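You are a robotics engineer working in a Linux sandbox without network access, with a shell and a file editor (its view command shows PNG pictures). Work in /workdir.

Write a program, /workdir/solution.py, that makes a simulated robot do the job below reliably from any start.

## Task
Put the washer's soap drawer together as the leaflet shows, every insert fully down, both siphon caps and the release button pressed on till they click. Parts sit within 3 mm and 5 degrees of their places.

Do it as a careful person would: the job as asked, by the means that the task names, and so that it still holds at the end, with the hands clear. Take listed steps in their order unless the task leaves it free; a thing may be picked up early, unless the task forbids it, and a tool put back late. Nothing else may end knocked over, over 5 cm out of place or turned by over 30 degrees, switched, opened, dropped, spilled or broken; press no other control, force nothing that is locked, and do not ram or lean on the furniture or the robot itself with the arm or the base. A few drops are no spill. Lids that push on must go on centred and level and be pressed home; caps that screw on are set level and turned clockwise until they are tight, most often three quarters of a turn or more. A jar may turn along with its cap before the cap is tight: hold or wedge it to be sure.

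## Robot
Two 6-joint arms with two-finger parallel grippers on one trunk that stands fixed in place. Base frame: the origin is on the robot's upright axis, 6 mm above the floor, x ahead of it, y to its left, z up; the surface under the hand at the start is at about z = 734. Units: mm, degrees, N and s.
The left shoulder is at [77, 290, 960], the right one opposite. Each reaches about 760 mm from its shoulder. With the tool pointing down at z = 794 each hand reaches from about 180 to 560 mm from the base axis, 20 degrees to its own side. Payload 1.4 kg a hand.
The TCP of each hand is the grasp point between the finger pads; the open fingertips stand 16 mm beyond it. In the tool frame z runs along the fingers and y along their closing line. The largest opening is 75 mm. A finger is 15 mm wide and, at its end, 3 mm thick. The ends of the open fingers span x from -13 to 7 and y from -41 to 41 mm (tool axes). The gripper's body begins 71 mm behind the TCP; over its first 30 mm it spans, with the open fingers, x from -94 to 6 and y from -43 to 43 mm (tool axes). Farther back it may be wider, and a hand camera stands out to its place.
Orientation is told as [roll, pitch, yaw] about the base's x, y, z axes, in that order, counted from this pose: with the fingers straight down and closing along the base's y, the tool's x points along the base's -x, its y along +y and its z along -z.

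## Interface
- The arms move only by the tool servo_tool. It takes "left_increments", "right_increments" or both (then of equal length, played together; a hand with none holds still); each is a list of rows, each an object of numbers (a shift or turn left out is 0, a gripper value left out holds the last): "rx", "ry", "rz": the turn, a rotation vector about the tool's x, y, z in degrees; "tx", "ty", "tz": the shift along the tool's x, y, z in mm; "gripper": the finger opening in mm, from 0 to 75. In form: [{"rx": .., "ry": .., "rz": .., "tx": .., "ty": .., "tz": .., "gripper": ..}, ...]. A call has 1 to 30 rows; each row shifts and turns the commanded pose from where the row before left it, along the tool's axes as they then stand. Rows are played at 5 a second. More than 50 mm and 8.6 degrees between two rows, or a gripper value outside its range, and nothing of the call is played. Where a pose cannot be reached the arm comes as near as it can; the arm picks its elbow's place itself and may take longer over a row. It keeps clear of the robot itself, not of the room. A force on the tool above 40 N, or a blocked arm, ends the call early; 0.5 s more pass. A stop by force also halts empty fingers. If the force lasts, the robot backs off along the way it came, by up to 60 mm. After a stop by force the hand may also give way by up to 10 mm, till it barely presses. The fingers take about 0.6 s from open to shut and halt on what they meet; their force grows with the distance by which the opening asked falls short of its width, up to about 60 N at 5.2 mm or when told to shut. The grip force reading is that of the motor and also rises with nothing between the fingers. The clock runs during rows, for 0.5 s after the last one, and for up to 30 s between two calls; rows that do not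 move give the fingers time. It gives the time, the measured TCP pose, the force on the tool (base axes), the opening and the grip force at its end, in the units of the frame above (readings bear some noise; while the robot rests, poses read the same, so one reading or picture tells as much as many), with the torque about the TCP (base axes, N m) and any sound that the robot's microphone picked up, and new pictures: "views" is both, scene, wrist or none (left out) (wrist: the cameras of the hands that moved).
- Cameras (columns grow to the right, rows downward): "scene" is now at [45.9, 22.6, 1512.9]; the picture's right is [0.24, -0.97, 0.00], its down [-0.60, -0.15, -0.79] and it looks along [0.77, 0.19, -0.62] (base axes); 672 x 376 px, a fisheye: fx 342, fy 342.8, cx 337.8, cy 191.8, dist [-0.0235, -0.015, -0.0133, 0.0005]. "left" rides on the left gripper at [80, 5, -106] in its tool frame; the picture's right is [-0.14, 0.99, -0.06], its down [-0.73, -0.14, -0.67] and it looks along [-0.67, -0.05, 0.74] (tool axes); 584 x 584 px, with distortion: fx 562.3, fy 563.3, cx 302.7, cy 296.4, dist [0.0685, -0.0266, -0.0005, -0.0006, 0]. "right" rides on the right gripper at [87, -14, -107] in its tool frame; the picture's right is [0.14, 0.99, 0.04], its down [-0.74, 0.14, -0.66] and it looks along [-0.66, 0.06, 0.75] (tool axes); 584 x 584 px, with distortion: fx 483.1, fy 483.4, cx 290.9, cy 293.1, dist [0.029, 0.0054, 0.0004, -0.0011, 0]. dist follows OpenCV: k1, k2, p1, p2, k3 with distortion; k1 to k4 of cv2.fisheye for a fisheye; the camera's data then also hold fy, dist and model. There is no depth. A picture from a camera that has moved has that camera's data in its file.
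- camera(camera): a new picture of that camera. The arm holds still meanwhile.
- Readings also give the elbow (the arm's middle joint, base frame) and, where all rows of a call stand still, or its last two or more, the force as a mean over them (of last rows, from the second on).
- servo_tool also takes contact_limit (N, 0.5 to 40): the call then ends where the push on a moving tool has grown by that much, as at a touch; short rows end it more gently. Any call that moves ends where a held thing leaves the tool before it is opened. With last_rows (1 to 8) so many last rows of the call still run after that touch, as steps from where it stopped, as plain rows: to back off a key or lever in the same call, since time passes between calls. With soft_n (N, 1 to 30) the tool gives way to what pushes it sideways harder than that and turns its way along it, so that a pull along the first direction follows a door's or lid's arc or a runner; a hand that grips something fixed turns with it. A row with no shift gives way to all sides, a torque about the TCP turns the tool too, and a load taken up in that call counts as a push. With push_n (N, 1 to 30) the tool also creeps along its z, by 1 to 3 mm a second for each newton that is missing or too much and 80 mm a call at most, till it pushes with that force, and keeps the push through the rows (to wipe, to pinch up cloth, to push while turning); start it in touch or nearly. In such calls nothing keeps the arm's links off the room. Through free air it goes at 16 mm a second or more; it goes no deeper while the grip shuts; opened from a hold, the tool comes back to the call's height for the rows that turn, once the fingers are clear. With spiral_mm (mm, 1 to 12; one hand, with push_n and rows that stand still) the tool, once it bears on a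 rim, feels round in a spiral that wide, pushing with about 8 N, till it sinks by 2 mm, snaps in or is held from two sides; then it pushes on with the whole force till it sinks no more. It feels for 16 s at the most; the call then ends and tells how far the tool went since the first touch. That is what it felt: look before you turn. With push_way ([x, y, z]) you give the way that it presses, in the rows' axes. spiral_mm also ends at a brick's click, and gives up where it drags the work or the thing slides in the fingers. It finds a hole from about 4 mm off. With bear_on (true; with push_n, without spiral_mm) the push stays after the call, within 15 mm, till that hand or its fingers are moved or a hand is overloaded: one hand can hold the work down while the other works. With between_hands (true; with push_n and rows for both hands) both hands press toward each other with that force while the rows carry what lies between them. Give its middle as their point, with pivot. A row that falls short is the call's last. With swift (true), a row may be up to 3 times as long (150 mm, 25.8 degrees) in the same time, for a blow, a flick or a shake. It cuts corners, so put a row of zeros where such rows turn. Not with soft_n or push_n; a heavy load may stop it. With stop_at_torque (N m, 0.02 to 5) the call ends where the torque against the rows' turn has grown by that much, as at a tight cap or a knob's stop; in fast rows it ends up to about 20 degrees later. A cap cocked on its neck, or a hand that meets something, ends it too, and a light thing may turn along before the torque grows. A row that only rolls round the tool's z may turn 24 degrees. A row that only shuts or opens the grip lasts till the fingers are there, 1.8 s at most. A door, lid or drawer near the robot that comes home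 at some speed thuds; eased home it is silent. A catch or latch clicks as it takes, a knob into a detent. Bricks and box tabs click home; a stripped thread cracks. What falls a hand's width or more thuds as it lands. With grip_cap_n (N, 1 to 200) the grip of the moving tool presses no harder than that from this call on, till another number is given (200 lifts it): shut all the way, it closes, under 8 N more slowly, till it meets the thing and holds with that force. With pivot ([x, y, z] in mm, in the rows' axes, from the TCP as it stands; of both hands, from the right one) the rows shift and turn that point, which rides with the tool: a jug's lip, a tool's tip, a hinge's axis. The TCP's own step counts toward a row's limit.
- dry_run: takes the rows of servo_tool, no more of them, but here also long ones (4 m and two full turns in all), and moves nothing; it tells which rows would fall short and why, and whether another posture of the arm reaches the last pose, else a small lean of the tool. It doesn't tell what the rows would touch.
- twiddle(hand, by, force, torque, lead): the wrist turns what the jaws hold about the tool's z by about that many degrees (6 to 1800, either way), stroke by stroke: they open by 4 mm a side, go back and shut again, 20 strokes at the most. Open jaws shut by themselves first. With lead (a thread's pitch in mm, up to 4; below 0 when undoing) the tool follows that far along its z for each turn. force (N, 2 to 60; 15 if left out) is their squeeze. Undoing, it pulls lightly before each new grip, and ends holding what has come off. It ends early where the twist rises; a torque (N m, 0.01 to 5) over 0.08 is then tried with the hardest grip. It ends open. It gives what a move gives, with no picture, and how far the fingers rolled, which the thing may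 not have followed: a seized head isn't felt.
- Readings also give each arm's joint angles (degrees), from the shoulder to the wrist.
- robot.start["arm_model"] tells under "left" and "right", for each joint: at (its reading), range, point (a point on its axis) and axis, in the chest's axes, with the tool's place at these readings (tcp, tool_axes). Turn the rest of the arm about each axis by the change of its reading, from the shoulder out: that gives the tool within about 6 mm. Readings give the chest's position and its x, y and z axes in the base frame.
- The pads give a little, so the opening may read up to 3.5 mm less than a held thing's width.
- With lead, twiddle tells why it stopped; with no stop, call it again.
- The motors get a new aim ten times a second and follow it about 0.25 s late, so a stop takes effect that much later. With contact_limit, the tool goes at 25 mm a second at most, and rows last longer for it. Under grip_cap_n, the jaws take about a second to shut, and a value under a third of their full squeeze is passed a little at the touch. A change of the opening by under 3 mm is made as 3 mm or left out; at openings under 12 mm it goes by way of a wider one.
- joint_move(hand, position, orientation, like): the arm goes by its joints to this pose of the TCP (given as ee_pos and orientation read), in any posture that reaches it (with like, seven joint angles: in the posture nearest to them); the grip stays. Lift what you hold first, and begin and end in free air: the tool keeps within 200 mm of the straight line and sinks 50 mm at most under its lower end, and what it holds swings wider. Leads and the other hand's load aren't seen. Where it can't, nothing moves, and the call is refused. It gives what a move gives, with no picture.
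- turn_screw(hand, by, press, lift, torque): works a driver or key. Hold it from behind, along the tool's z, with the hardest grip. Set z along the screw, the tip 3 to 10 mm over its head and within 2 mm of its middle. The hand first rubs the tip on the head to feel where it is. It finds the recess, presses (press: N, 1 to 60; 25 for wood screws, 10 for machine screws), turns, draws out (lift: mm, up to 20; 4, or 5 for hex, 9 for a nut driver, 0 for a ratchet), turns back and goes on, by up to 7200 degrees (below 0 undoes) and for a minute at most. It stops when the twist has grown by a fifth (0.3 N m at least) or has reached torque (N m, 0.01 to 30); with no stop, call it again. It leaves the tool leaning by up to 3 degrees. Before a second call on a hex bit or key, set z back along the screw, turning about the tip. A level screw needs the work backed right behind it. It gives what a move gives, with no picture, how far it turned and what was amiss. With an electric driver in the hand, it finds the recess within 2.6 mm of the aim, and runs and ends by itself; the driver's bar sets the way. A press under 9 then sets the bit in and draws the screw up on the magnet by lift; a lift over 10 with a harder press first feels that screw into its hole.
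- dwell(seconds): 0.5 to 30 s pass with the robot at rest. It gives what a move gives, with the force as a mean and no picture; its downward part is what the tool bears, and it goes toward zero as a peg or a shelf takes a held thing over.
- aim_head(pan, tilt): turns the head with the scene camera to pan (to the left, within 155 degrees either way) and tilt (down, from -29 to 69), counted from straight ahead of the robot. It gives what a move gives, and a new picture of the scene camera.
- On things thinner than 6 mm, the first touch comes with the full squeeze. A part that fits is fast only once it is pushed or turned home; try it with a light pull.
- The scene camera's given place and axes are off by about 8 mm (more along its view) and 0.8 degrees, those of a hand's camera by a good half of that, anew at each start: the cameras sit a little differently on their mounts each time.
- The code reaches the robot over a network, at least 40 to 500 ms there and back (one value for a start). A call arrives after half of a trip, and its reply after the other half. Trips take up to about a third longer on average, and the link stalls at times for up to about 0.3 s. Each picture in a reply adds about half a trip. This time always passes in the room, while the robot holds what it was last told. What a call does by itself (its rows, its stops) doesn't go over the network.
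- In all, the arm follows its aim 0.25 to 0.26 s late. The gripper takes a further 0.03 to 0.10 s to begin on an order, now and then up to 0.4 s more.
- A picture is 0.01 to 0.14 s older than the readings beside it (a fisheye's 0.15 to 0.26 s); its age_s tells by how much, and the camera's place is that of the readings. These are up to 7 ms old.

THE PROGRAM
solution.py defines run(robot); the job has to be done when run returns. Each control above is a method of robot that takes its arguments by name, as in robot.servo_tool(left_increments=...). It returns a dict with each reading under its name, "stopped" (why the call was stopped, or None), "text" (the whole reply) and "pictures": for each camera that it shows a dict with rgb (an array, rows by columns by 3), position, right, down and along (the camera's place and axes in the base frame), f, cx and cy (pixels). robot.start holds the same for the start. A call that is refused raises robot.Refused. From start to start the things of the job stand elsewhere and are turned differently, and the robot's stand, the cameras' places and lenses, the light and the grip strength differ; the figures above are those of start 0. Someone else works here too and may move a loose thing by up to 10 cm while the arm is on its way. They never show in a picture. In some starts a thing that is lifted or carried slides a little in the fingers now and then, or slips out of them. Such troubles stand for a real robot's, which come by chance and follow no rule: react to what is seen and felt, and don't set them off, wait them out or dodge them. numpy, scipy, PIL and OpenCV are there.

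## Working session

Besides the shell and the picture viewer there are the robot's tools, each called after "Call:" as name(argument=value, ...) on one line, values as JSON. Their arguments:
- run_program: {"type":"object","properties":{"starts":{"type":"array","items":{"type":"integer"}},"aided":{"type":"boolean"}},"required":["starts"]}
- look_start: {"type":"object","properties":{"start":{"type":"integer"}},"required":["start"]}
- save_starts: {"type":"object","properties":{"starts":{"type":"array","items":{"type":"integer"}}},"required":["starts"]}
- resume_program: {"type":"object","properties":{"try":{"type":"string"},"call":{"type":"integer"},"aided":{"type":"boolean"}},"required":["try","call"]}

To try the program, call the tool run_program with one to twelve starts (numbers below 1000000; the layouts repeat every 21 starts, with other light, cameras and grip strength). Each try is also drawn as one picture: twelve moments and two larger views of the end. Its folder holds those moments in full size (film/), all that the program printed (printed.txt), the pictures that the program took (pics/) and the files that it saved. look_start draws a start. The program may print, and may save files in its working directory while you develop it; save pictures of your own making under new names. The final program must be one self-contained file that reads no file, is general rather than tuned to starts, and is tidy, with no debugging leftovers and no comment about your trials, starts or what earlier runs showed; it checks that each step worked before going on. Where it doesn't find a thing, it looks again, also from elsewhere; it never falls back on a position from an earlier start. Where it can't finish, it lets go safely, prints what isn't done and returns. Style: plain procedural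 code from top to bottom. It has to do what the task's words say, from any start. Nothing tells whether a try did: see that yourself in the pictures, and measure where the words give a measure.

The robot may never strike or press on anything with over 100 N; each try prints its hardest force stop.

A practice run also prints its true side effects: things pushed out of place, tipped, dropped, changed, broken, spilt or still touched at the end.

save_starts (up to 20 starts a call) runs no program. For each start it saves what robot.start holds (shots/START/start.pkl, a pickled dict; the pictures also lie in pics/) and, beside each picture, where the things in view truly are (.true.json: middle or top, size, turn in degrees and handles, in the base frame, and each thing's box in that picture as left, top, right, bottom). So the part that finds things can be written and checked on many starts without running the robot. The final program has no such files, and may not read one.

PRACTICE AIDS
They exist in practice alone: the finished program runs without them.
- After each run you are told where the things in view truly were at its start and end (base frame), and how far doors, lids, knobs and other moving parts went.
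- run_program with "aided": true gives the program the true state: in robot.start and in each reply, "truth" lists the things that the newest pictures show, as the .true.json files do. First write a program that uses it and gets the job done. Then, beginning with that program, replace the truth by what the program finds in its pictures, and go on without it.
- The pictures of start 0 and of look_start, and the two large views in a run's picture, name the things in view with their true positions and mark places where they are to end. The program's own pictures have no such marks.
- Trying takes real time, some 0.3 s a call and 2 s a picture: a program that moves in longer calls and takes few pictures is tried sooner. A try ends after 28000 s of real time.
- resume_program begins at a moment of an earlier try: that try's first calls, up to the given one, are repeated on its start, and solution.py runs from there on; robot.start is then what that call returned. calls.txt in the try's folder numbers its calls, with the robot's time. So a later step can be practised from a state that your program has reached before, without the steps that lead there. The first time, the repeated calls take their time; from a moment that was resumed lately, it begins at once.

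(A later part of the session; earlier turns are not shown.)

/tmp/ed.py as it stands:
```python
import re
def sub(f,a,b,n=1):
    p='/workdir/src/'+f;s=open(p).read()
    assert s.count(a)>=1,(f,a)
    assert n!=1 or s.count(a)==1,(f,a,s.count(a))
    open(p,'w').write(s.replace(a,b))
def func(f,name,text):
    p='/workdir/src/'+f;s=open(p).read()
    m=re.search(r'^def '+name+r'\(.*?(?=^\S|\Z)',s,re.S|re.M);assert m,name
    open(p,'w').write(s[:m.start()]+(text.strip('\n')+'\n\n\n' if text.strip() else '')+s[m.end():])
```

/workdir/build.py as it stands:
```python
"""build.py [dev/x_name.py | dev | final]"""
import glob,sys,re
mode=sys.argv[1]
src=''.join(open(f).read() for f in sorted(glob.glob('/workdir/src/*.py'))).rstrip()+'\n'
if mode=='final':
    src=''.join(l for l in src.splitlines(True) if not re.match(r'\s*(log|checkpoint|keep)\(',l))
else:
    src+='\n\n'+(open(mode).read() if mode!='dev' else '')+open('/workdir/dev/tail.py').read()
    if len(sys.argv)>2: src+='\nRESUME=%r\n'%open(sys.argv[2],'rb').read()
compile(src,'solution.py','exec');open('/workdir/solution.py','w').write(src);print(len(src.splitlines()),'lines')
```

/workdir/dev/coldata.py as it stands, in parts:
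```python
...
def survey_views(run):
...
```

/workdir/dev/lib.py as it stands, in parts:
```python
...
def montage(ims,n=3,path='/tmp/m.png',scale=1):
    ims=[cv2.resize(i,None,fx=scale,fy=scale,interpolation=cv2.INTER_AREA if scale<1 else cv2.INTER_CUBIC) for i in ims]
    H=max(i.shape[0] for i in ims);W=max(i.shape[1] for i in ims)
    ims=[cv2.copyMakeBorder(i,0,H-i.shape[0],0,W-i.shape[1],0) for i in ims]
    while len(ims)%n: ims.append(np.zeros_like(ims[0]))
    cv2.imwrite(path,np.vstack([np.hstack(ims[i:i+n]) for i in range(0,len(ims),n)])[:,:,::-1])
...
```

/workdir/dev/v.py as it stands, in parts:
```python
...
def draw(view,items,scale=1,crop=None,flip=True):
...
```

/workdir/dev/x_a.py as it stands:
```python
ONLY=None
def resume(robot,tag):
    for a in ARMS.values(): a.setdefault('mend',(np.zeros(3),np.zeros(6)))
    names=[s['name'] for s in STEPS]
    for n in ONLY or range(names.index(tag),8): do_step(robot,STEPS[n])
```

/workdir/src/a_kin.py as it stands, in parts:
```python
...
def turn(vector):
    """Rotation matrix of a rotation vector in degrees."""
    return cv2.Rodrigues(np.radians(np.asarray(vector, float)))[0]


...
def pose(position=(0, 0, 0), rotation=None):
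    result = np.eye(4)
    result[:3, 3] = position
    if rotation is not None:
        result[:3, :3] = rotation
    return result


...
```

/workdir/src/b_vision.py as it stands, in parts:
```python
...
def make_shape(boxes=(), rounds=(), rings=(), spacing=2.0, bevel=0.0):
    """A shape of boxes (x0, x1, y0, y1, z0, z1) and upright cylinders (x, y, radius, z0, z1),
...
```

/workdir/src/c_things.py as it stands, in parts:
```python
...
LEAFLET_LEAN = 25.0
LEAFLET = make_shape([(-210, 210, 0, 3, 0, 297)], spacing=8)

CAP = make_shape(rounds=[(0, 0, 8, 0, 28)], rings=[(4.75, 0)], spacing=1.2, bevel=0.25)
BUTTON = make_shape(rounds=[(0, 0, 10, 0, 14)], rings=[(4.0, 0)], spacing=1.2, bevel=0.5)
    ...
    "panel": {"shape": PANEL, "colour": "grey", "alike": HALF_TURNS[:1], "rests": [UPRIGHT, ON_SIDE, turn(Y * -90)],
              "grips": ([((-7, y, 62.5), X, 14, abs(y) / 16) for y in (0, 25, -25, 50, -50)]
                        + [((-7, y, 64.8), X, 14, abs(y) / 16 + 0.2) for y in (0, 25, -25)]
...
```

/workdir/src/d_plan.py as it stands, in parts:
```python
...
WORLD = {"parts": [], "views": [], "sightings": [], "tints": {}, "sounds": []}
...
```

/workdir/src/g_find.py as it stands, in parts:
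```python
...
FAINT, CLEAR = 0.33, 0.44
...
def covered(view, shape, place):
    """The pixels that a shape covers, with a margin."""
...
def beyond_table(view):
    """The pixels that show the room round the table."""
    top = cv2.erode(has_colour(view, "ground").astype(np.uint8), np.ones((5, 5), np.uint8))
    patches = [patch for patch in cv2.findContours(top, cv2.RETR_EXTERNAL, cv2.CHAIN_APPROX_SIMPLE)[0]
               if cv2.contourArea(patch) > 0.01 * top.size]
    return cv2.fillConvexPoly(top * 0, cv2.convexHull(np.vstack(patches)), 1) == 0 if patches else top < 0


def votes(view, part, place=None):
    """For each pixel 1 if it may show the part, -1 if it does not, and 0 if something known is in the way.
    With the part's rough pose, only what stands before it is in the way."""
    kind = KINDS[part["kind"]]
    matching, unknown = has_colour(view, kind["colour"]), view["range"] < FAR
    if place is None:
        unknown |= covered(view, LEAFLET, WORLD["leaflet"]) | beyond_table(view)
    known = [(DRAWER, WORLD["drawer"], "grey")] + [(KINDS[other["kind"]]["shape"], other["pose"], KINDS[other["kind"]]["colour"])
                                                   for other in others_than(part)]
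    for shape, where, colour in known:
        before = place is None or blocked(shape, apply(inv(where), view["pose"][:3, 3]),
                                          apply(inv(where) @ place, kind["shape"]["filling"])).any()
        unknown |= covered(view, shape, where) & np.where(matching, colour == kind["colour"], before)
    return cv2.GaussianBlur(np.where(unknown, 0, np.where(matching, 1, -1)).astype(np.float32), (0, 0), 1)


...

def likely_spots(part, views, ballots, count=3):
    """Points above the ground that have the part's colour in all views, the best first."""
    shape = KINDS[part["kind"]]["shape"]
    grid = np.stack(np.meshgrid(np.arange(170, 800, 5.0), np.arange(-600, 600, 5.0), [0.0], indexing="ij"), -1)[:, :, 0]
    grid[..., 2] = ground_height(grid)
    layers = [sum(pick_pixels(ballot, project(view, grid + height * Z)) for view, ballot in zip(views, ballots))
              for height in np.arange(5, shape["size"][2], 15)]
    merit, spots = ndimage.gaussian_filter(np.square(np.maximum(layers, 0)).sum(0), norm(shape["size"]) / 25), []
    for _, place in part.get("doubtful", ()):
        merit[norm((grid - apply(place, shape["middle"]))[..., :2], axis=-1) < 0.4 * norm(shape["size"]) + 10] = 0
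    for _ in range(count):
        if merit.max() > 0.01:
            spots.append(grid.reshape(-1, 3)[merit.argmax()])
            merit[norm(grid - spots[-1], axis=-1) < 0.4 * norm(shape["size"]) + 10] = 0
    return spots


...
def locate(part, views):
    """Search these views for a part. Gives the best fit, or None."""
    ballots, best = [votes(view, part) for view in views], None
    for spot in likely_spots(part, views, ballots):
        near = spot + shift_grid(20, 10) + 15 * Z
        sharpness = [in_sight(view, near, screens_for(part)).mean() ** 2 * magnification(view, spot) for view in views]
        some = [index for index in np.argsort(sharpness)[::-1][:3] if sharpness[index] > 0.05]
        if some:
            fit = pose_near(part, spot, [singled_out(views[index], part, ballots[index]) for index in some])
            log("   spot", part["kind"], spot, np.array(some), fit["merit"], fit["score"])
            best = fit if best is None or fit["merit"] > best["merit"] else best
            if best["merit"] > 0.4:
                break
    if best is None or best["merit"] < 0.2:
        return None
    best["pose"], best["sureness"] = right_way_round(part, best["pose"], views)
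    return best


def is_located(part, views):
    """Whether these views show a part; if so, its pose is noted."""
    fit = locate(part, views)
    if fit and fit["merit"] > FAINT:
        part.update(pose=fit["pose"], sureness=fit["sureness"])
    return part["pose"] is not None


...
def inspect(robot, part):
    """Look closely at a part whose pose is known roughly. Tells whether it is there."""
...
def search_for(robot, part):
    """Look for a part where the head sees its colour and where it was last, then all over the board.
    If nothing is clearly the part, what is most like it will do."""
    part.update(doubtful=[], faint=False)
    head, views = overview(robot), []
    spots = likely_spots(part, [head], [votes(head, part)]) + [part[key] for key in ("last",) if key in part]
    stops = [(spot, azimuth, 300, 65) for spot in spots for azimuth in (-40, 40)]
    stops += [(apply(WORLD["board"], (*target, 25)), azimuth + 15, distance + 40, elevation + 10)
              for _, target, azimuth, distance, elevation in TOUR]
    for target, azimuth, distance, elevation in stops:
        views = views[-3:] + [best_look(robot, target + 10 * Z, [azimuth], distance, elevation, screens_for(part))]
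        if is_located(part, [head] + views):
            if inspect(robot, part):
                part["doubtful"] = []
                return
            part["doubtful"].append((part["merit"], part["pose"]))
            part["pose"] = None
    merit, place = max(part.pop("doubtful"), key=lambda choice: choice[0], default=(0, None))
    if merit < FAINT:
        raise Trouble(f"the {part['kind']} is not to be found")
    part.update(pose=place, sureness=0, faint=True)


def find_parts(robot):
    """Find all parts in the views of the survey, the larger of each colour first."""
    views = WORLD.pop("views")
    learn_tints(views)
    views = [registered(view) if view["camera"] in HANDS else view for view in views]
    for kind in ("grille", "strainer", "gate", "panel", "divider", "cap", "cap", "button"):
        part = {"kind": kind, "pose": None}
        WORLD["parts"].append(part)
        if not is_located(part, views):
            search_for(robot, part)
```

View /tmp/m.png

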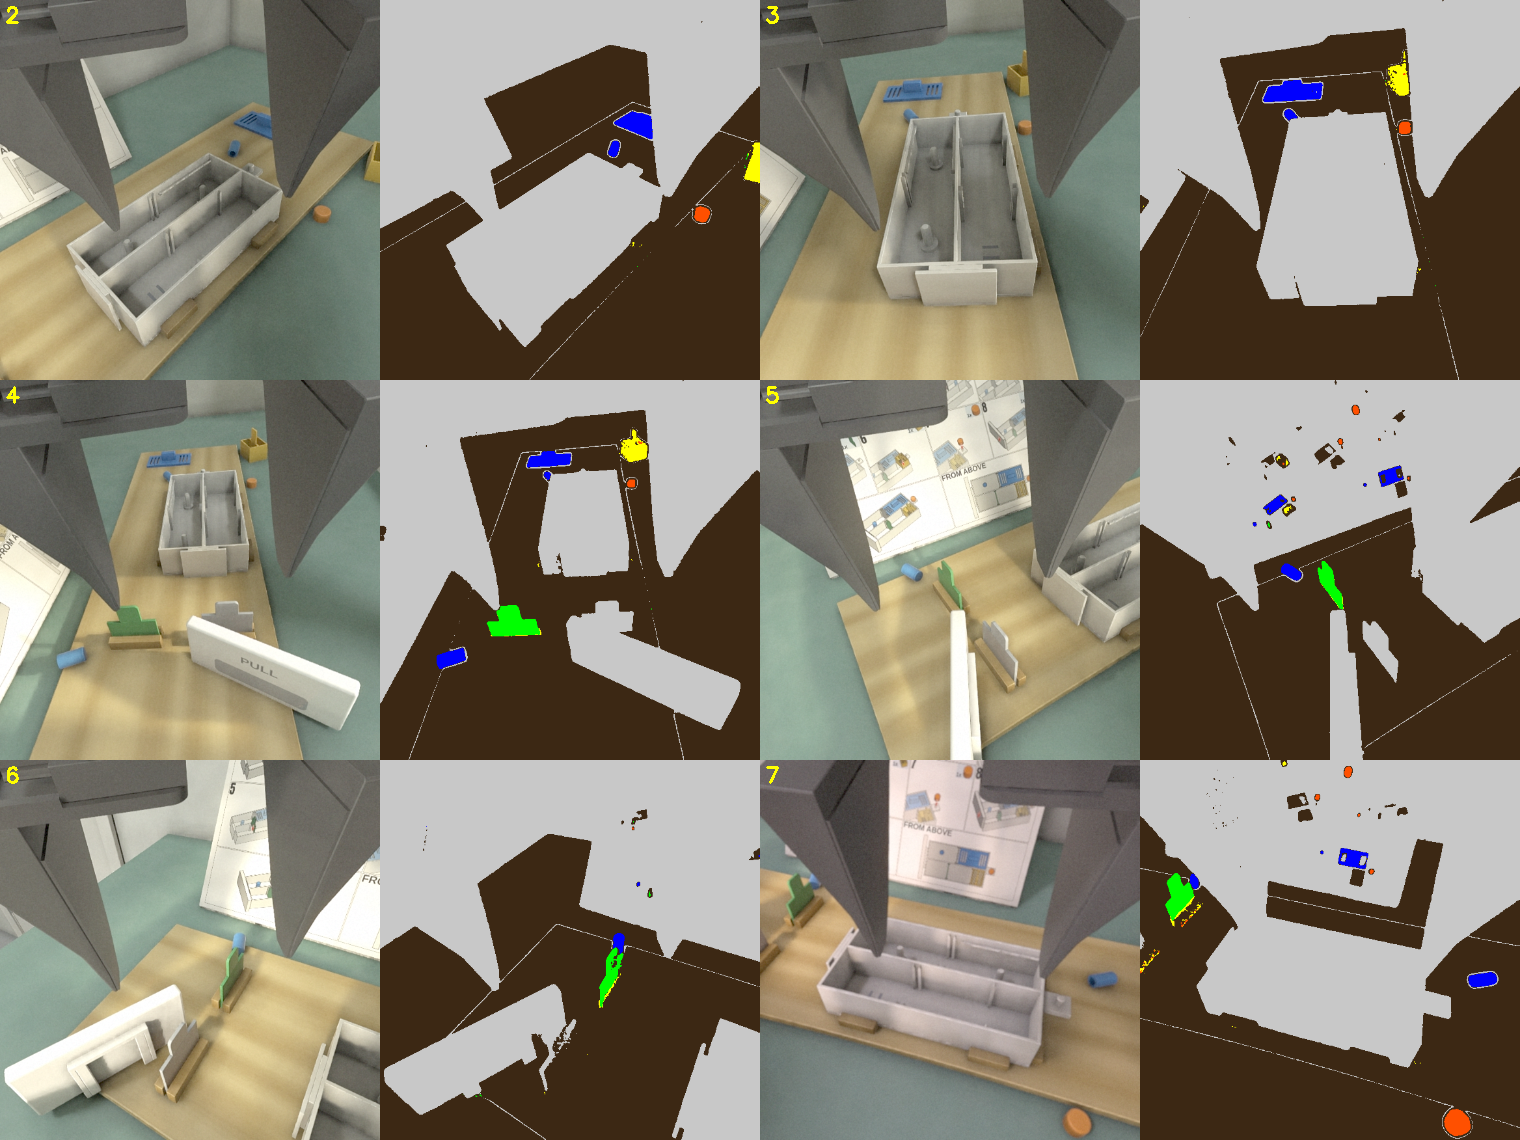

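```bash
cd /workdir && cat src/f_look.py && cat > /tmp/t.py <<'E'
import sys;sys.argv=['x','y']
exec(open('/workdir/dev/coldata.py').read())
ims=[]
for r in ('030_start1021','030_start1020','028_start269','030_start1017'):
    views=survey_views('runs/'+r)
    ims+=[cv2.resize(draw(views[i],[(LEAFLET,WORLD['leaflet'])]),(380,380)) for i in (0,4,6,8)]
montage(ims,4)
E
python /tmp/t.py
```

```text
# ---------------------------------------------------------------------------
# Looking, and learning the arms' and cameras' errors from the drawer
# ---------------------------------------------------------------------------
GAZE = unit((-0.48, 0, 0.88))


def finger_edges(gap):
    """The sharp edges of both fingers as a shape in the tool frame."""
    shape = {"boxes": np.zeros((0, 6)), "rounds": np.zeros((0, 5)), "insets": np.zeros(3)}
    lines = [(np.add(ends, (0, gap / 2, 0)) * (1, side, 1), count) for side in (1, -1) for *ends, count in (
        ((-8.1, 0, 15), (-46.6, 1.98, -30), 40), ((6, 3.23, 15), (6, 6.95, -6), 14), ((6, 0, 16), (-3, 0, 16), 6),
        ((6, 8.34, -12), (6, 20.05, -40), 20), ((6, -0.44, 15), (6, 2.79, -40), 20))]
    shape["points"] = np.vstack([np.linspace(*ends, count + 2)[1:-1] for ends, count in lines])
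    shape["tangents"] = np.vstack([np.tile(unit(ends[1] - ends[0]), (count, 1)) for ends, count in lines])
    return shape


def hand_blocks(gap):
    """Eight-cornered blocks that make up the fingers and the body of a hand, in its tool frame."""
    levels = np.r_[np.arange(16, -40, -4), -48, -68]
    backs = np.interp(-levels, (-16, 33, 48), (-7.5, -50, -95))
    thicknesses = np.interp(-levels, (-16, 6, 20, 48), (3.2, 7, 13, 27))
    slices = np.array([[(x, gap / 2 + y, z) for x in (back, 6) for y in (0, thickness)]
                       for z, back, thickness in zip(levels, backs, thicknesses)])
    finger = np.concatenate([slices[:-1], slices[1:]], 1)
    return np.vstack([finger, finger * (1, -1, 1), [[(x, y, z) for x in (-95, -12) for y in (-52, 52) for z in (-54, -95)]]])


def mask_arms(view, own=None):
    """Note where the arms hide the scene in a view."""
    cube = np.array([(x, y, z) for x in (-1, 1) for y in (-1, 1) for z in (-1, 1)])
    blocks = []
    for hand in HANDS:
        blocks += list(apply(tool_now(hand), hand_blocks(ARMS[hand]["gap"])))
        if hand != own:
            blocks += [ball[:3] + cube * ball[3] for ball in balls_at(hand, ARMS[hand]["q"]) if ball[3] > 20]
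    local = apply(inv(view["pose"]), blocks)
    nearest = norm(local, axis=-1).min(1)
    hidden = np.full(view["range"].shape, FAR, np.float32)
    for index in np.argsort(-nearest):
        if local[index, :, 2].min() > 10:
            cv2.fillConvexPoly(hidden, cv2.convexHull(project(view, blocks[index]).astype(np.int32)), nearest[index])
    view["range"] = np.minimum(view["range"], cv2.erode(hidden, np.ones((7, 7), np.uint8)))


def hand_view(robot, hand):
    view = make_view(robot.camera(camera=hand)["pictures"][hand])
    view.update(camera=hand, q=ARMS[hand]["q"], gap=ARMS[hand]["gap"], pose=tool_now(hand) @ ARMS[hand]["mount"])
    mask_arms(view, hand)
    return view


def view_joints(hand, target, azimuths, distance, elevation=58, lowest=95, avoid=None, screens=()):
    """Joint angles from which a hand's camera sees the target past the screens about as wished,
    and how far they miss the wish."""
    tools, costs = [], []
    for azimuth in range(0, 360, 15):
        askew = np.abs((azimuth - np.array(azimuths) + 180) % 360 - 180).min()
        for slope in range(26, 90, 8):
            rotation = turn(Z * azimuth) @ turn(Y * (slope - 61)) @ DOWN
            for away in distance + np.arange(0, 300, 25):
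                tools.append(pose(target - rotation @ (ARMS[hand]["mount"][:3, 3] + GAZE * away), rotation))
                costs.append((askew / 25) ** 2 + ((slope - elevation) / 16) ** 2 + ((away - distance) / 70) ** 2)
    costs, eyes = np.array(costs) + posture_cost(hand, np.array(tools)), (tools @ ARMS[hand]["mount"])[:, :3, 3]
    for shape, place in screens:
        costs += sum(6 * blocked(shape, apply(inv(place), target), apply(inv(place), eyes), grow) for grow in (0, 5))
    for index in np.argsort(costs)[:np.isfinite(costs).sum()]:
        balls = arm_balls(hand, inverse(hand, tools[index]))
        if ((balls @ (0, 0, 1, -1)).min() > WORLD["board"][2, 3] + lowest
                and (avoid is None or ball_gap(balls, avoid) > 62) and clearances(balls, obstacles_besides()).min() > 25):
            return joints_for(hand, tools[index]), costs[index]
    return None, np.inf


def look_at(robot, hand, target, azimuths, distance, elevation=58, lowest=95):
    travel(robot, hand, view_joints(hand, target, azimuths, distance, elevation, lowest)[0], WIDE_OPEN)
    return hand_view(robot, hand)


def search_about(view, shape, place, radius, roll):
    """Fit a shape whose pose is known within about the radius (mm) and the roll (degrees)."""
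    view, (right, down, along) = edged(view), view["pose"][:3, :3].T
    seen = apply(place, shape["points"])
    seen = seen[in_sight(view, seen)]
    pivot = seen.mean(0) if len(seen) else place[:3, 3]
    pixel = norm(pivot - view["pose"][:3, 3]) / view["focal"][0]
    shifts, guesses = shift_grid(radius, 2.5 * pixel, right, down), [(9.0, place)]
    for angle in np.linspace(-roll, roll, 2 * int(roll / 1.5) + 1):
        for depth in np.arange(-int(radius / 16), int(radius / 16) + 1) * 8:
            guess = nudged(place, np.r_[along * depth, along * angle], pivot)
            scores = score_shifts(view, shape, guess, shifts, 4, 300)
            guesses.append((scores.max(), shifted(guess, shifts[scores.argmax()])))
    guesses.sort(key=lambda guess: -guess[0])
    belief = trust([radius / 2] * 3 + [max(roll / 2, 0.7)] * 3)
    starts, fits = [guess for _, guess in guesses[:5]], []
    for reaches in ((7, 6, 4, 3, 2, 1.5), (10, 9, 8, 7, 6, 5, 4, 3, 2, 1.5), (8, 7, 6, 5, 4, 3, 2, 1.5)):
        fits += [fit_edges([view], shape, start, belief, reaches, shapes_besides(), place, pivot) for start in starts]
        fits.sort(key=lambda fit: -fit["score"])
        starts = [fits[0]["pose"]]
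    return fits[0]


def find_station(view):
    """The drawer on its board in a view of the head: the best fit over all places and turns within reach."""
    view, shifts, guesses = edged(view), shift_grid(330, 9), []
    for yaw in range(-126, -50, 4):
        guess = pose((470, -40, 750), turn(Z * yaw))
        scores = score_shifts(view, STATION, guess, shifts, 5, 260)
        guesses.append((scores.max(), shifted(guess, shifts[scores.argmax()])))
    guesses.sort(key=lambda guess: -guess[0])
    fits = [fit_edges([view], STATION, guess, trust([20, 20, 15, 1, 1, 5]), (5, 4, 3, 2, 2, 1.5)) for _, guess in guesses[:6]]
    return max(fits, key=lambda fit: fit["score"])


def find_leaflet(view):
    view, shifts, guesses = edged(view), shift_grid(220, 5), []
    for yaw in range(-30, 31, 3):
        guess = WORLD["board"] @ pose((80, 230, -BOARD_THICKNESS), turn(Z * yaw) @ turn(X * -LEAFLET_LEAN))
        scores = score_shifts(view, LEAFLET, guess, shifts, 4)
        guesses.append((scores.max(), shifted(guess, shifts[scores.argmax()])))
    guesses.sort(key=lambda guess: -guess[0])
    fits = [fit_edges([view], LEAFLET, guess, trust([10, 10, 0.5, 1, 4, 3])) for _, guess in guesses[:4]]
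    return max(fits, key=lambda fit: fit["score"])


def fit_fingers(hand, views):
    """Find the camera's true place on the hand from the fingers in its pictures."""
    arm, shape = ARMS[hand], finger_edges(views[0]["gap"])
    views = [dict(edged(view), pose=arm["given mount"], range=np.full_like(view["range"], FAR)) for view in views]
    right, down, along = arm["given mount"][:3, :3].T
    shifts = np.vstack([shift_grid(15, 0.6, right, down) + along * depth for depth in np.arange(-14, 15, 2)])
    scores = sum(score_shifts(view, shape, np.eye(4), shifts, 3, 70) for view in views[:2])
    fit = fit_edges(views, shape, pose(shifts[scores.argmax()]), trust(ERROR_SPREADS[12:18]), expected=np.eye(4))
    if fit["score"] > 0.5:
        arm["fingers"] = {"mount": inv(fit["pose"]) @ arm["given mount"], "pivot": fit["pivot"],
                          "weights": root_information(fit, [0.2] * 3 + [0.2] * 3)}
        arm["mount"] = arm["fingers"]["mount"]


def root_information(fit, floor):
    """Weights for the misses of a fitted pose, which is never better than the floor (mm and degrees)."""
    spread = inv(fit["information"] + 1e-4 * np.eye(6)) + np.diag(np.square(floor))
    return np.linalg.cholesky(inv((spread + spread.T) / 2)).T


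def mount_with(hand, errors):
    given = ARMS[hand]["given mount"]
    return nudged(given, errors[12:18], given[:3, 3])


def calibration_misses(values, hand):
    """Weighted misses of what a hand's camera saw, for the drawer's place (four values) and the arm's errors."""
    drawer, errors = pose(values[:3], turn(Z * values[3])), values[4:]
    mount, misses = mount_with(hand, errors), [errors / ERROR_SPREADS]
    if "fingers" in ARMS[hand]:
        seen = ARMS[hand]["fingers"]
        misses.append(seen["weights"] @ difference(mount, seen["mount"], seen["pivot"]))
    for seen in WORLD["sightings"]:
        if seen["hand"] == hand:
            place = model_tool(hand, seen["q"], errors, seen["torques"]) @ mount @ seen["drawer"]
            misses.append(seen["weights"] @ difference(place, drawer, seen["pivot"]))
    return np.concatenate(misses)


def calibrate():
    """Find the drawer's true pose and both arms' errors from all sightings so far."""
    values = np.concatenate([WORLD["station"]] + [ARMS[hand]["errors"] for hand in HANDS])
    own = {"left": np.arange(28), "right": np.r_[:4, 28:52]}
    for _ in range(2):
        information, pull = np.zeros((52, 52)), np.zeros(52)
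        information[:4, :4] = np.diag(1 / np.square([12, 12, 12, 1.0]))
        pull[:4] = information[:4, :4] @ (WORLD["station by head"] - values[:4])
        for hand, some in own.items():
            misses = calibration_misses(values[some], hand)
            slopes = np.array([calibration_misses(values[some] + step, hand) - misses for step in np.eye(28) * 0.01]) / 0.01
            information[np.ix_(some, some)] += slopes @ slopes.T
            pull[some] -= slopes @ misses
        values = values + np.linalg.solve(information, pull)
    drawer = pose(values[:3], turn(Z * values[3]))
    WORLD.update(station=values[:4], leaflet=drawer @ inv(WORLD["board"]) @ WORLD["leaflet"], board=drawer, drawer=drawer)
    for hand, some in own.items():
        errors = values[some[4:]]
        sag = errors[6:12] * weight_torques(hand, np.array([0, 50, 65, 55, 0, 0]))
        ARMS[hand].update(errors=errors, offsets=errors[:6] - sag, mount=mount_with(hand, errors))


def head_view(robot):
    """A view of the head, for which the arms must be parked, and the board's pose as it has it."""
    for pan in (-8, 15, -30):
        view = dict(make_view(robot.aim_head(pan=pan, tilt=54)["pictures"]["scene"]), camera="scene")
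        mask_arms(view)
        fit = find_station(view)
        if fit["score"] > 0.35:
            return view, fit["pose"]
    raise Trouble("the drawer is not to be seen")


def azimuth_of(direction):
    return float(np.degrees(np.arctan2(direction[1], direction[0])))


def get_bearings(robot):
    """Park the arms and find the drawer and the leaflet with the head."""
    note_readings(robot.start)
    for hand in HANDS:
        view = dict(make_view(robot.start["pictures"][hand]), gap=ARMS[hand]["gap"])
        mount = inv(read_pose(robot.start, hand)) @ view["pose"]
        ARMS[hand].update({"given mount": mount}, mount=mount, errors=np.zeros(24), offsets=np.zeros(6),
                          leads=FIRST_LEADS.copy(), held=None, mend=(np.zeros(3), np.zeros(6)))
        fit_fingers(hand, [view])
        jump(robot, hand, forward(hand, parked(hand)))
    view, board = head_view(robot)
    station = np.r_[board[:3, 3], azimuth_of(board[:3, 0])]
    WORLD.update({"station by head": station}, station=station, board=board, drawer=board)
    WORLD.update(leaflet=find_leaflet(view)["pose"], views=[dict(view, board=inv(view["pose"]) @ board)])
    calibrate()


def overview(robot):
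    """Park the arms and look with the head. If the board has moved, all on it has moved along."""
    for hand in HANDS:
        travel(robot, hand, parked(hand))
    view, board = head_view(robot)
    change = np.r_[board[:3, 3], azimuth_of(board[:3, 0])] - WORLD["station by head"]
    log("overview", change)
    if norm(change[:2]) > 4 or abs(change[3]) > 1:
        move = nudged(np.eye(4), np.r_[change[:2], 0, 0, 0, change[3]], WORLD["board"][:3, 3])
        for part in others_than(None):
            if ground_height(part["pose"][:3, 3]) > WORLD["board"][2, 3] - 1:
                part["pose"] = move @ part["pose"]
        WORLD.update({"station by head": WORLD["station by head"] + change},
                     board=move @ WORLD["board"], drawer=move @ WORLD["drawer"])
    return dict(view, pose=WORLD["board"] @ inv(board) @ view["pose"])


# Views over the whole board: hand, target in the drawer's frame, azimuth, distance, elevation.
TOUR = [("right", (10, 0), 20, 360, 55), ("right", (0, 30), 90, 300, 55), ("right", (0, 100), 50, 330, 75),
        ("right", (50, 10), -40, 270, 62), ("right", (260, 100), -20, 360, 60), ("right", (270, -60), -30, 360, 65),
        ("right", (220, 0), 100, 360, 45),
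        ("left", (-30, 0), -30, 360, 55), ("left", (-60, 20), -95, 290, 62), ("left", (-210, 30), -85, 360, 50),
        ("left", (-250, 50), -10, 360, 58), ("left", (-260, 30), 75, 340, 55)]


def survey(robot):
    """Look over the board with both hands, and calibrate them on the way."""
    for hand in HANDS:
        views = []
        for _, target, azimuth, distance, elevation in (stop for stop in TOUR if stop[0] == hand):
            known = sum(seen["hand"] == hand for seen in WORLD["sightings"])
            view = look_at(robot, hand, apply(WORLD["board"], (*target, 25)), [azimuth], distance, elevation, 95 if known else 130)
            fit = search_about(view, STATION, WORLD["board"], *((60, 9), (24, 3), (12, 1.5))[min(known, 2)])
            views.append(view)
            log("tour", hand, target, round(fit["score"], 2), fit["count"], difference(fit["pose"], WORLD["board"], fit["pivot"]))
            if fit["score"] > 0.5 and fit["count"] > 120:
                WORLD["sightings"].append({"hand": hand, "q": view["q"], "torques": weight_torques(hand, view["q"]),
                                           "drawer": inv(view["pose"]) @ fit["pose"], "pivot": fit["pivot"],
                                           "weights": root_information(fit, [0.7] * 3 + [0.15] * 3)})
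                calibrate()
        if sum(seen["hand"] == hand for seen in WORLD["sightings"]) < 2:
            raise Trouble(f"the {hand} hand's camera does not find the drawer")
        fit_fingers(hand, views)
        WORLD["views"] += views
        travel(robot, hand, parked(hand))
    calibrate()
    for view in WORLD["views"]:
        hand = view["camera"]
        view["pose"] = true_tool(hand, view["q"]) @ ARMS[hand]["mount"] if hand in HANDS else WORLD["board"] @ inv(view["board"])
```

View /tmp/m.png

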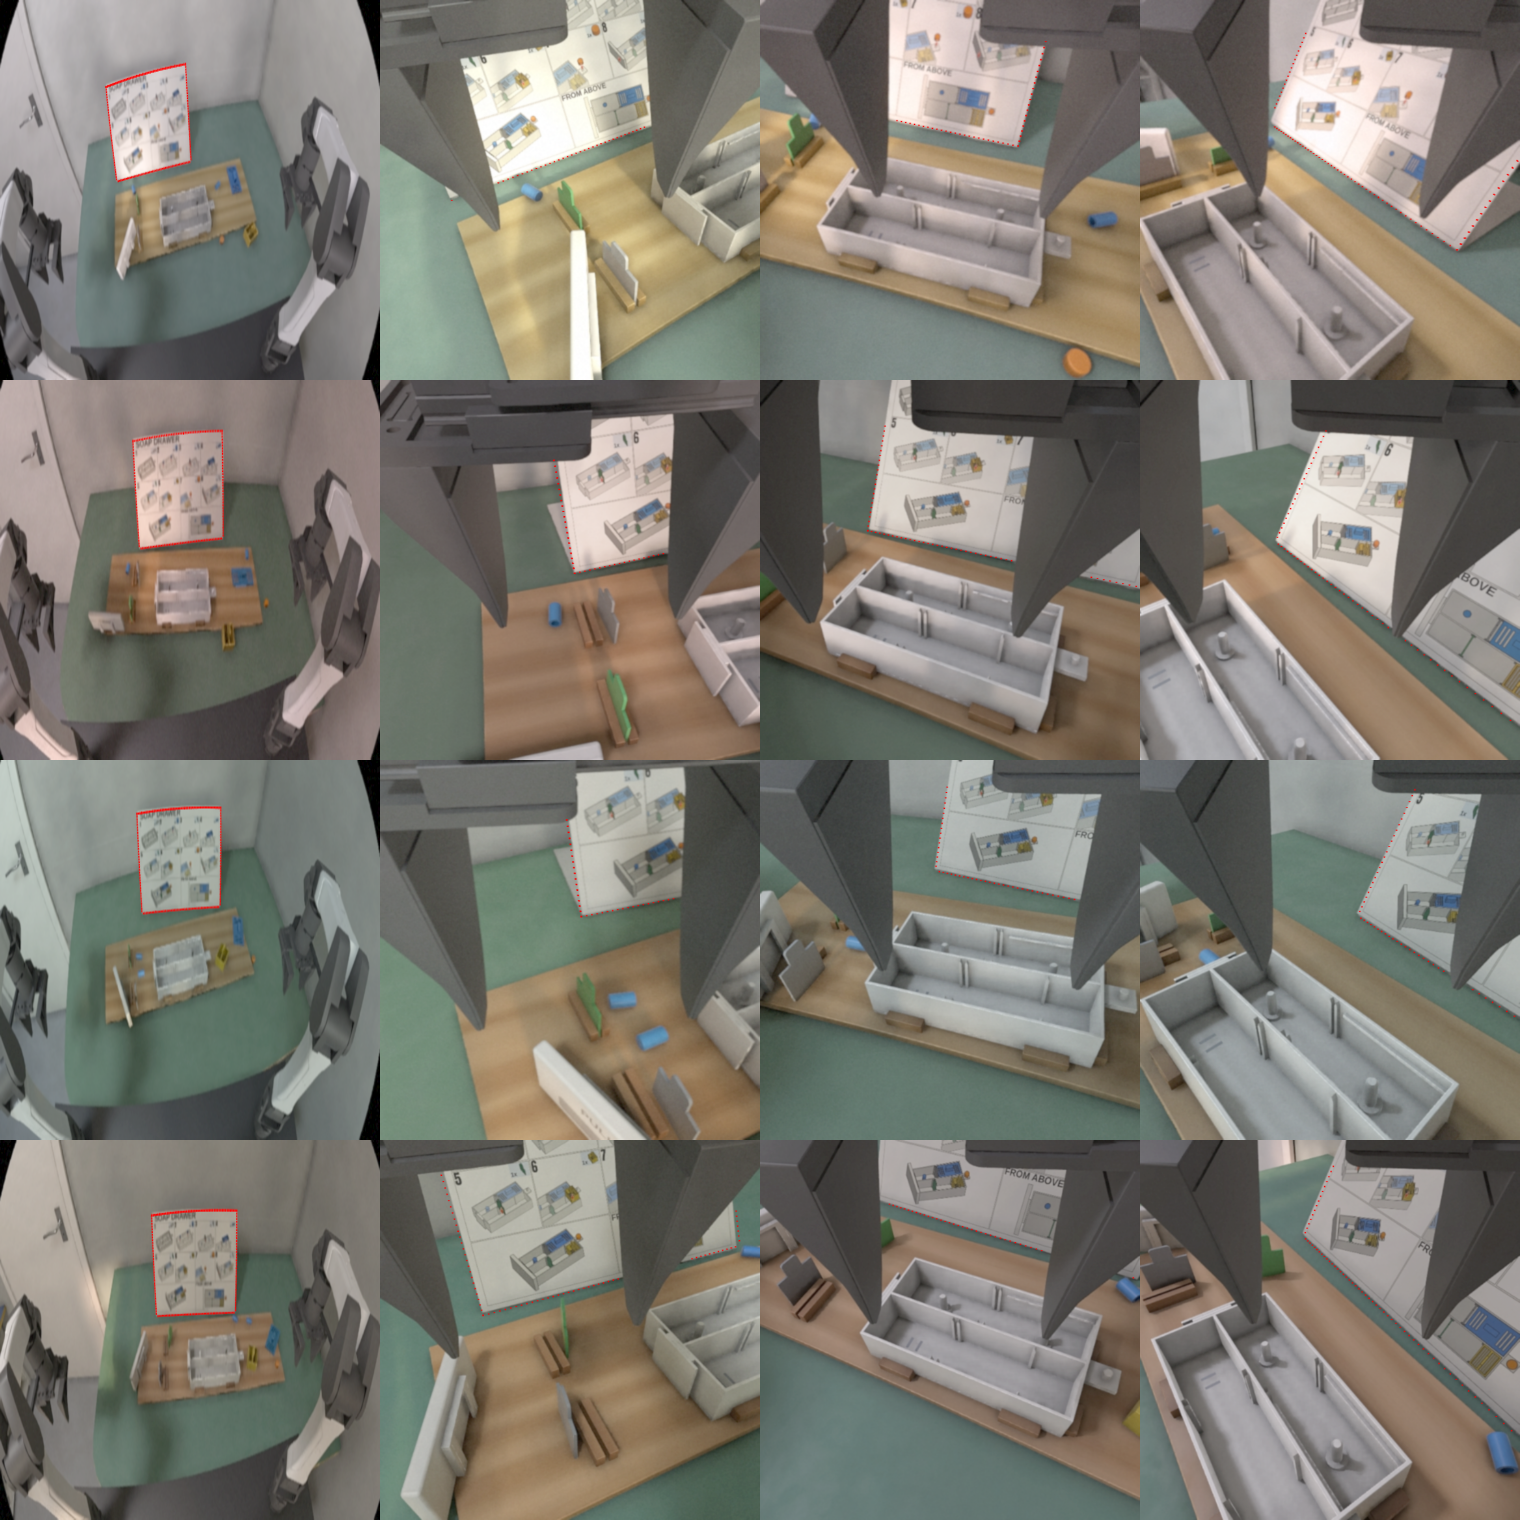

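```bash
cd /workdir && cat > /tmp/e.py <<'E'
exec(open('/workdir/dev/ed.py').read())
sub('c_things.py','''LEAFLET = make_shape([(-210, 210, 0, 3, 0, 297)], spacing=8)
''','''LEAFLET = make_shape([(-210, 210, 0, 3, 0, 297)], spacing=8)
LEAFLET_FOOT = make_shape([(-215, 215, 0, 140, 0, 3)], spacing=50)
''')
sub('g_find.py','''        unknown |= covered(view, LEAFLET, WORLD["leaflet"]) | beyond_table(view)
''','''        unknown |= covered(view, LEAFLET, WORLD["leaflet"]) | beyond_table(view)
        unknown |= covered(view, LEAFLET_FOOT, WORLD["leaflet"] @ pose(rotation=turn(X * LEAFLET_LEAN)))
''')
sub('g_find.py','def likely_spots(part, views, ballots, count=3):','def likely_spots(part, views, ballots, count):')
sub('g_find.py','likely_spots(part, views, ballots):','likely_spots(part, views, ballots, 3 + len(views) // 6):')
sub('g_find.py','[votes(head, part)])','[votes(head, part)], 3)')
sub('g_find.py','if best["merit"] > 0.4:','if best["merit"] > CLEAR:')
sub('g_find.py','part.update(pose=fit["pose"], sureness=fit["sureness"])','part.update(pose=fit["pose"], sureness=fit["sureness"], merit=fit["merit"])')
sub('g_find.py','''        if not is_located(part, views):
            search_for(robot, part)''','''        if not is_located(part, views):
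            search_for(robot, part)
    for part in WORLD["parts"]:
        if part["merit"] < CLEAR and not inspect(robot, part):
            part["pose"] = None
            search_for(robot, part)''')
E
python /tmp/e.py; sed -i "s/\[(LEAFLET,WORLD\['leaflet'\])\]/[(make_shape(LEAFLET_FOOT['boxes'],spacing=5),WORLD['leaflet']@pose(rotation=turn(X*25)))]/; s/(0,4,6,8)/(4,8)/" /tmp/t.py; python /tmp/t.py;  F=1 python dev/sv.py runs/030_start1021; grep -n "leaflet\|LEAFLET" src/d_plan.py src/e_arm.py
```

```text
030_start1021 0.62 0.70 0.68 0.60 0.60 0.61 0.62 0.61 0.59 0.69 0.63 0.57 35s [-0.9 -0.2  0.  -1.1 -2.2 -1.3] [-1.5  0.4  0.5  3.1 -0.4 -4.7]
      gri 0.75 str 0.51 gat 0.70 pan 0.68 div 0.11 div 0.63 cap 0.72 cap 0.74 but 0.77
      err []
src/d_plan.py:91:    """All that stands about, except the given part, what the hands hold and the foot of the leaflet's stand."""
src/d_plan.py:92:    return screens_for(part) + [(LEAFLET, WORLD["leaflet"] @ pose(30 * Z)), (TRUNK, np.eye(4))]
```

View /tmp/m.png

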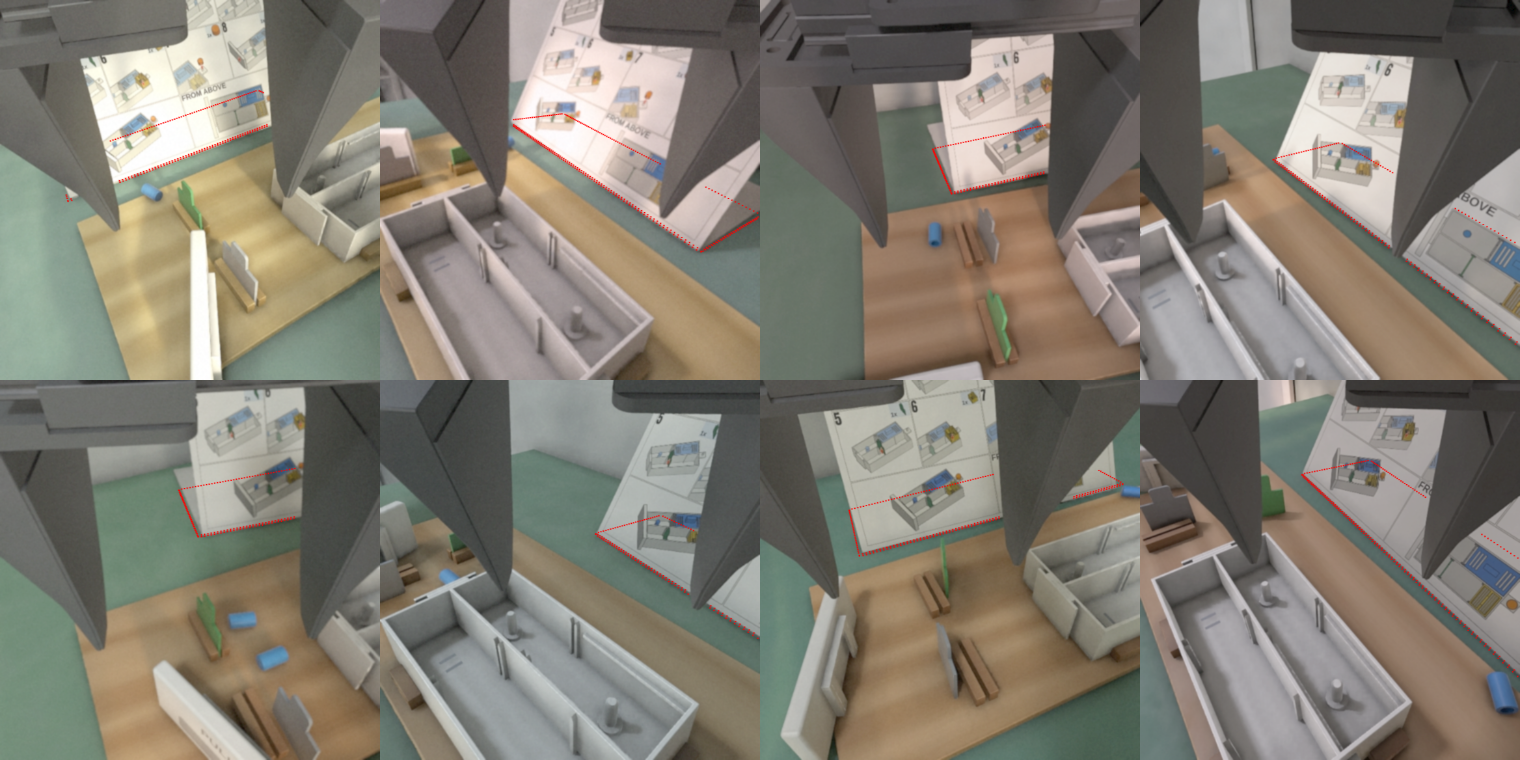

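```bash
cd /workdir && sed -i 's/(-215, 215, 0, 140, 0, 3)/(-215, 215, 0, 260, 0, 3)/' src/c_things.py && grep -n "LEAFLET_FOOT =" src/c_things.py; for r in 1018 1026; do grep -B9 -A8 "missed the panel" runs/030_start$r/log.txt | cut -c1-170; echo; done; cat dev/show.py
```

```text
34:LEAFLET_FOOT = make_shape([(-215, 215, 0, 260, 0, 3)], spacing=50)
431/95   registered 0.61 783 [-4.6  2.7  4.  -0.2  0.5 -0.8]
431/95 inspect panel 0.6 [ 6.4 -8.1  0.2 -0.2 -0.6  0.5]
431/95    end -1 0.54 1.01
431/95   plan cost 0.51
431/95 PLAN front panel panel left True False 40.0 [-10, -10] [285.9  16.1 746. ] [457.6  57.9 758.6]
433/96   registered 0.51 267 [-0.3  1.3 -2.4 -0.  -0.2  0.4]
433/96 take panel 0.71 204 [-1.1 -3.1  0.3  0.1  0.3 -0.3]
435/96   descend [ 1.6  1.2 -1.6] 0
439/96 gripped 20.0 [-1.1  2.1 -0.8 -0.1  0.7  0.1]
441/96 TROUBLE the fingers missed the panel
441/96 checkpoint front panel
443/97   registered 0.4 784 [-4.7  3.3  5.9  0.4 -0.5  0.1]
443/97 inspect panel 0.66 [ 4.6  0.1  2.5 -0.2 -0.3 -0.3]
443/97    end -1 0.53 1.03
443/97   plan cost 1.21
443/97 PLAN front panel panel left True False 40.0 [-10, -10] [290.7  16.1 748.5] [457.6  57.9 758.6]
445/98   registered 0.52 302 [ 0.2 -0.4 -0.7 -0.  -0.3  0.1]
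445/98 take panel 0.72 208 [-2.7 -1.5  0.3  0.   0.2 -0.5]

380/84   registered 0.7 477 [ 0.3  2.8  1.4 -0.2  0.2 -0.1]
380/84 inspect panel 0.61 [-0.1 -0.2  0.3 -0.  -0.1 -0.3]
380/84    end -1 0.47 0.95
380/84   plan cost 0.47
380/84 PLAN front panel panel left True False 40.0 [-10, -10] [523.7 281.4 752.9] [470.8 102.2 753.6]
382/85   registered 0.69 220 [-0.  -1.9 -1.2  0.   0.1 -0.3]
382/85 take panel 0.67 416 [-0.8 -0.  -0.   0.3 -0.2  0.2]
384/85   descend [-0.6  2.6 -2.1] 0
389/85 gripped 19.9 [-1.2 -1.5 -2.  -1.5  0.2  0.6]
391/85 TROUBLE the fingers missed the panel
391/85 checkpoint front panel
393/86   registered 0.62 185 [ 0.5 -0.2  1.2  0.2 -0.2  0.2]
393/86 inspect panel 0.61 [-0.   0.2 -0.1  0.5 -0.   0.2]
393/86    end -1 0.46 0.95
393/86   plan cost 1.17
393/86 PLAN front panel panel left True False 40.0 [-10, -10] [523.7 281.9 752.7] [470.8 102.2 753.6]
395/87   registered 0.72 226 [-0.6  2.1 -1.5 -0.   0.1  0.2]
395/87 take panel 0.73 380 [-0.5  0.1  0.  -0.5  0.1 -0.3]

"""show.py run call [call...]  : draws kept fits"""
exec(open('/workdir/dev/load.py').read())
run=sys.argv[1] if '/' in sys.argv[1] else sorted(glob.glob('runs/*_start'+sys.argv[1]))[-1];ims=[];CR=int(os.environ.get('C',400));SC=int(os.environ.get('S',1))
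for k in pickle.load(open(run+'/kept.pkl','rb')):
    if k[0]=='track' and str(k[1]) in sys.argv[2:]:
        S=KINDS[k[2]]['shape']
        for s in k[3]: ims.append(label(draw(fat(run,s),[(S,k[4]['pose'])]+[(S,k[5])]*int(os.environ.get('G',1)),SC,CR),'%d %.2f'%(k[1],k[4]['merit'])))
    if k[0]=='drawer' and 'd%d'%k[1] in sys.argv[2:]: ims.append(label(cv2.resize(draw(fat(run,k[2]),[(DRAWER,k[3]['pose'])]),(CR,CR),interpolation=cv2.INTER_AREA),k[1]))
for a in sys.argv[2:]:
    if a[0]=='p': ims.append(label(cv2.resize(bright(cv2.imread(picfiles(run)[int(a[1:])-1])[::-1,::-1,::-1]),(CR,CR),interpolation=cv2.INTER_AREA),a))
montage(ims,min(len(ims),int(os.environ.get('N',4))))
```

```bash
cd /workdir && sed -i 's/(-7, y, 62.5)/(-7, y, 63.2)/' src/c_things.py && python build.py dev/x_a.py && python -c "import ast;ast.parse(open('solution.py').read())" && cat dev/sum.sh && df -h . | tail -1 && du -sh runs
```

```text
2242 lines
#!/bin/bash
# sum.sh [runprefix] : brief summary of a batch
p=${1:-$(ls -d /workdir/runs/* | tail -1 | xargs basename | cut -d_ -f1)}
for d in /workdir/runs/${p}_*; do echo "== $(basename $d) plans $(grep -c PLAN $d/log.txt) lineups $(( $(grep -c 'lined up' $d/log.txt)/2 )) rims $(grep -c "on rim" $d/log.txt) results $(grep -c RESULT $d/log.txt)"; grep -E "${2:-TROUBLE|!! }" $d/log.txt | grep -v "None \['heard: snap'\]" | cut -c1-170; done
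/dev/vda        252G  6.3G   75G   8% /
4.7G	runs
```

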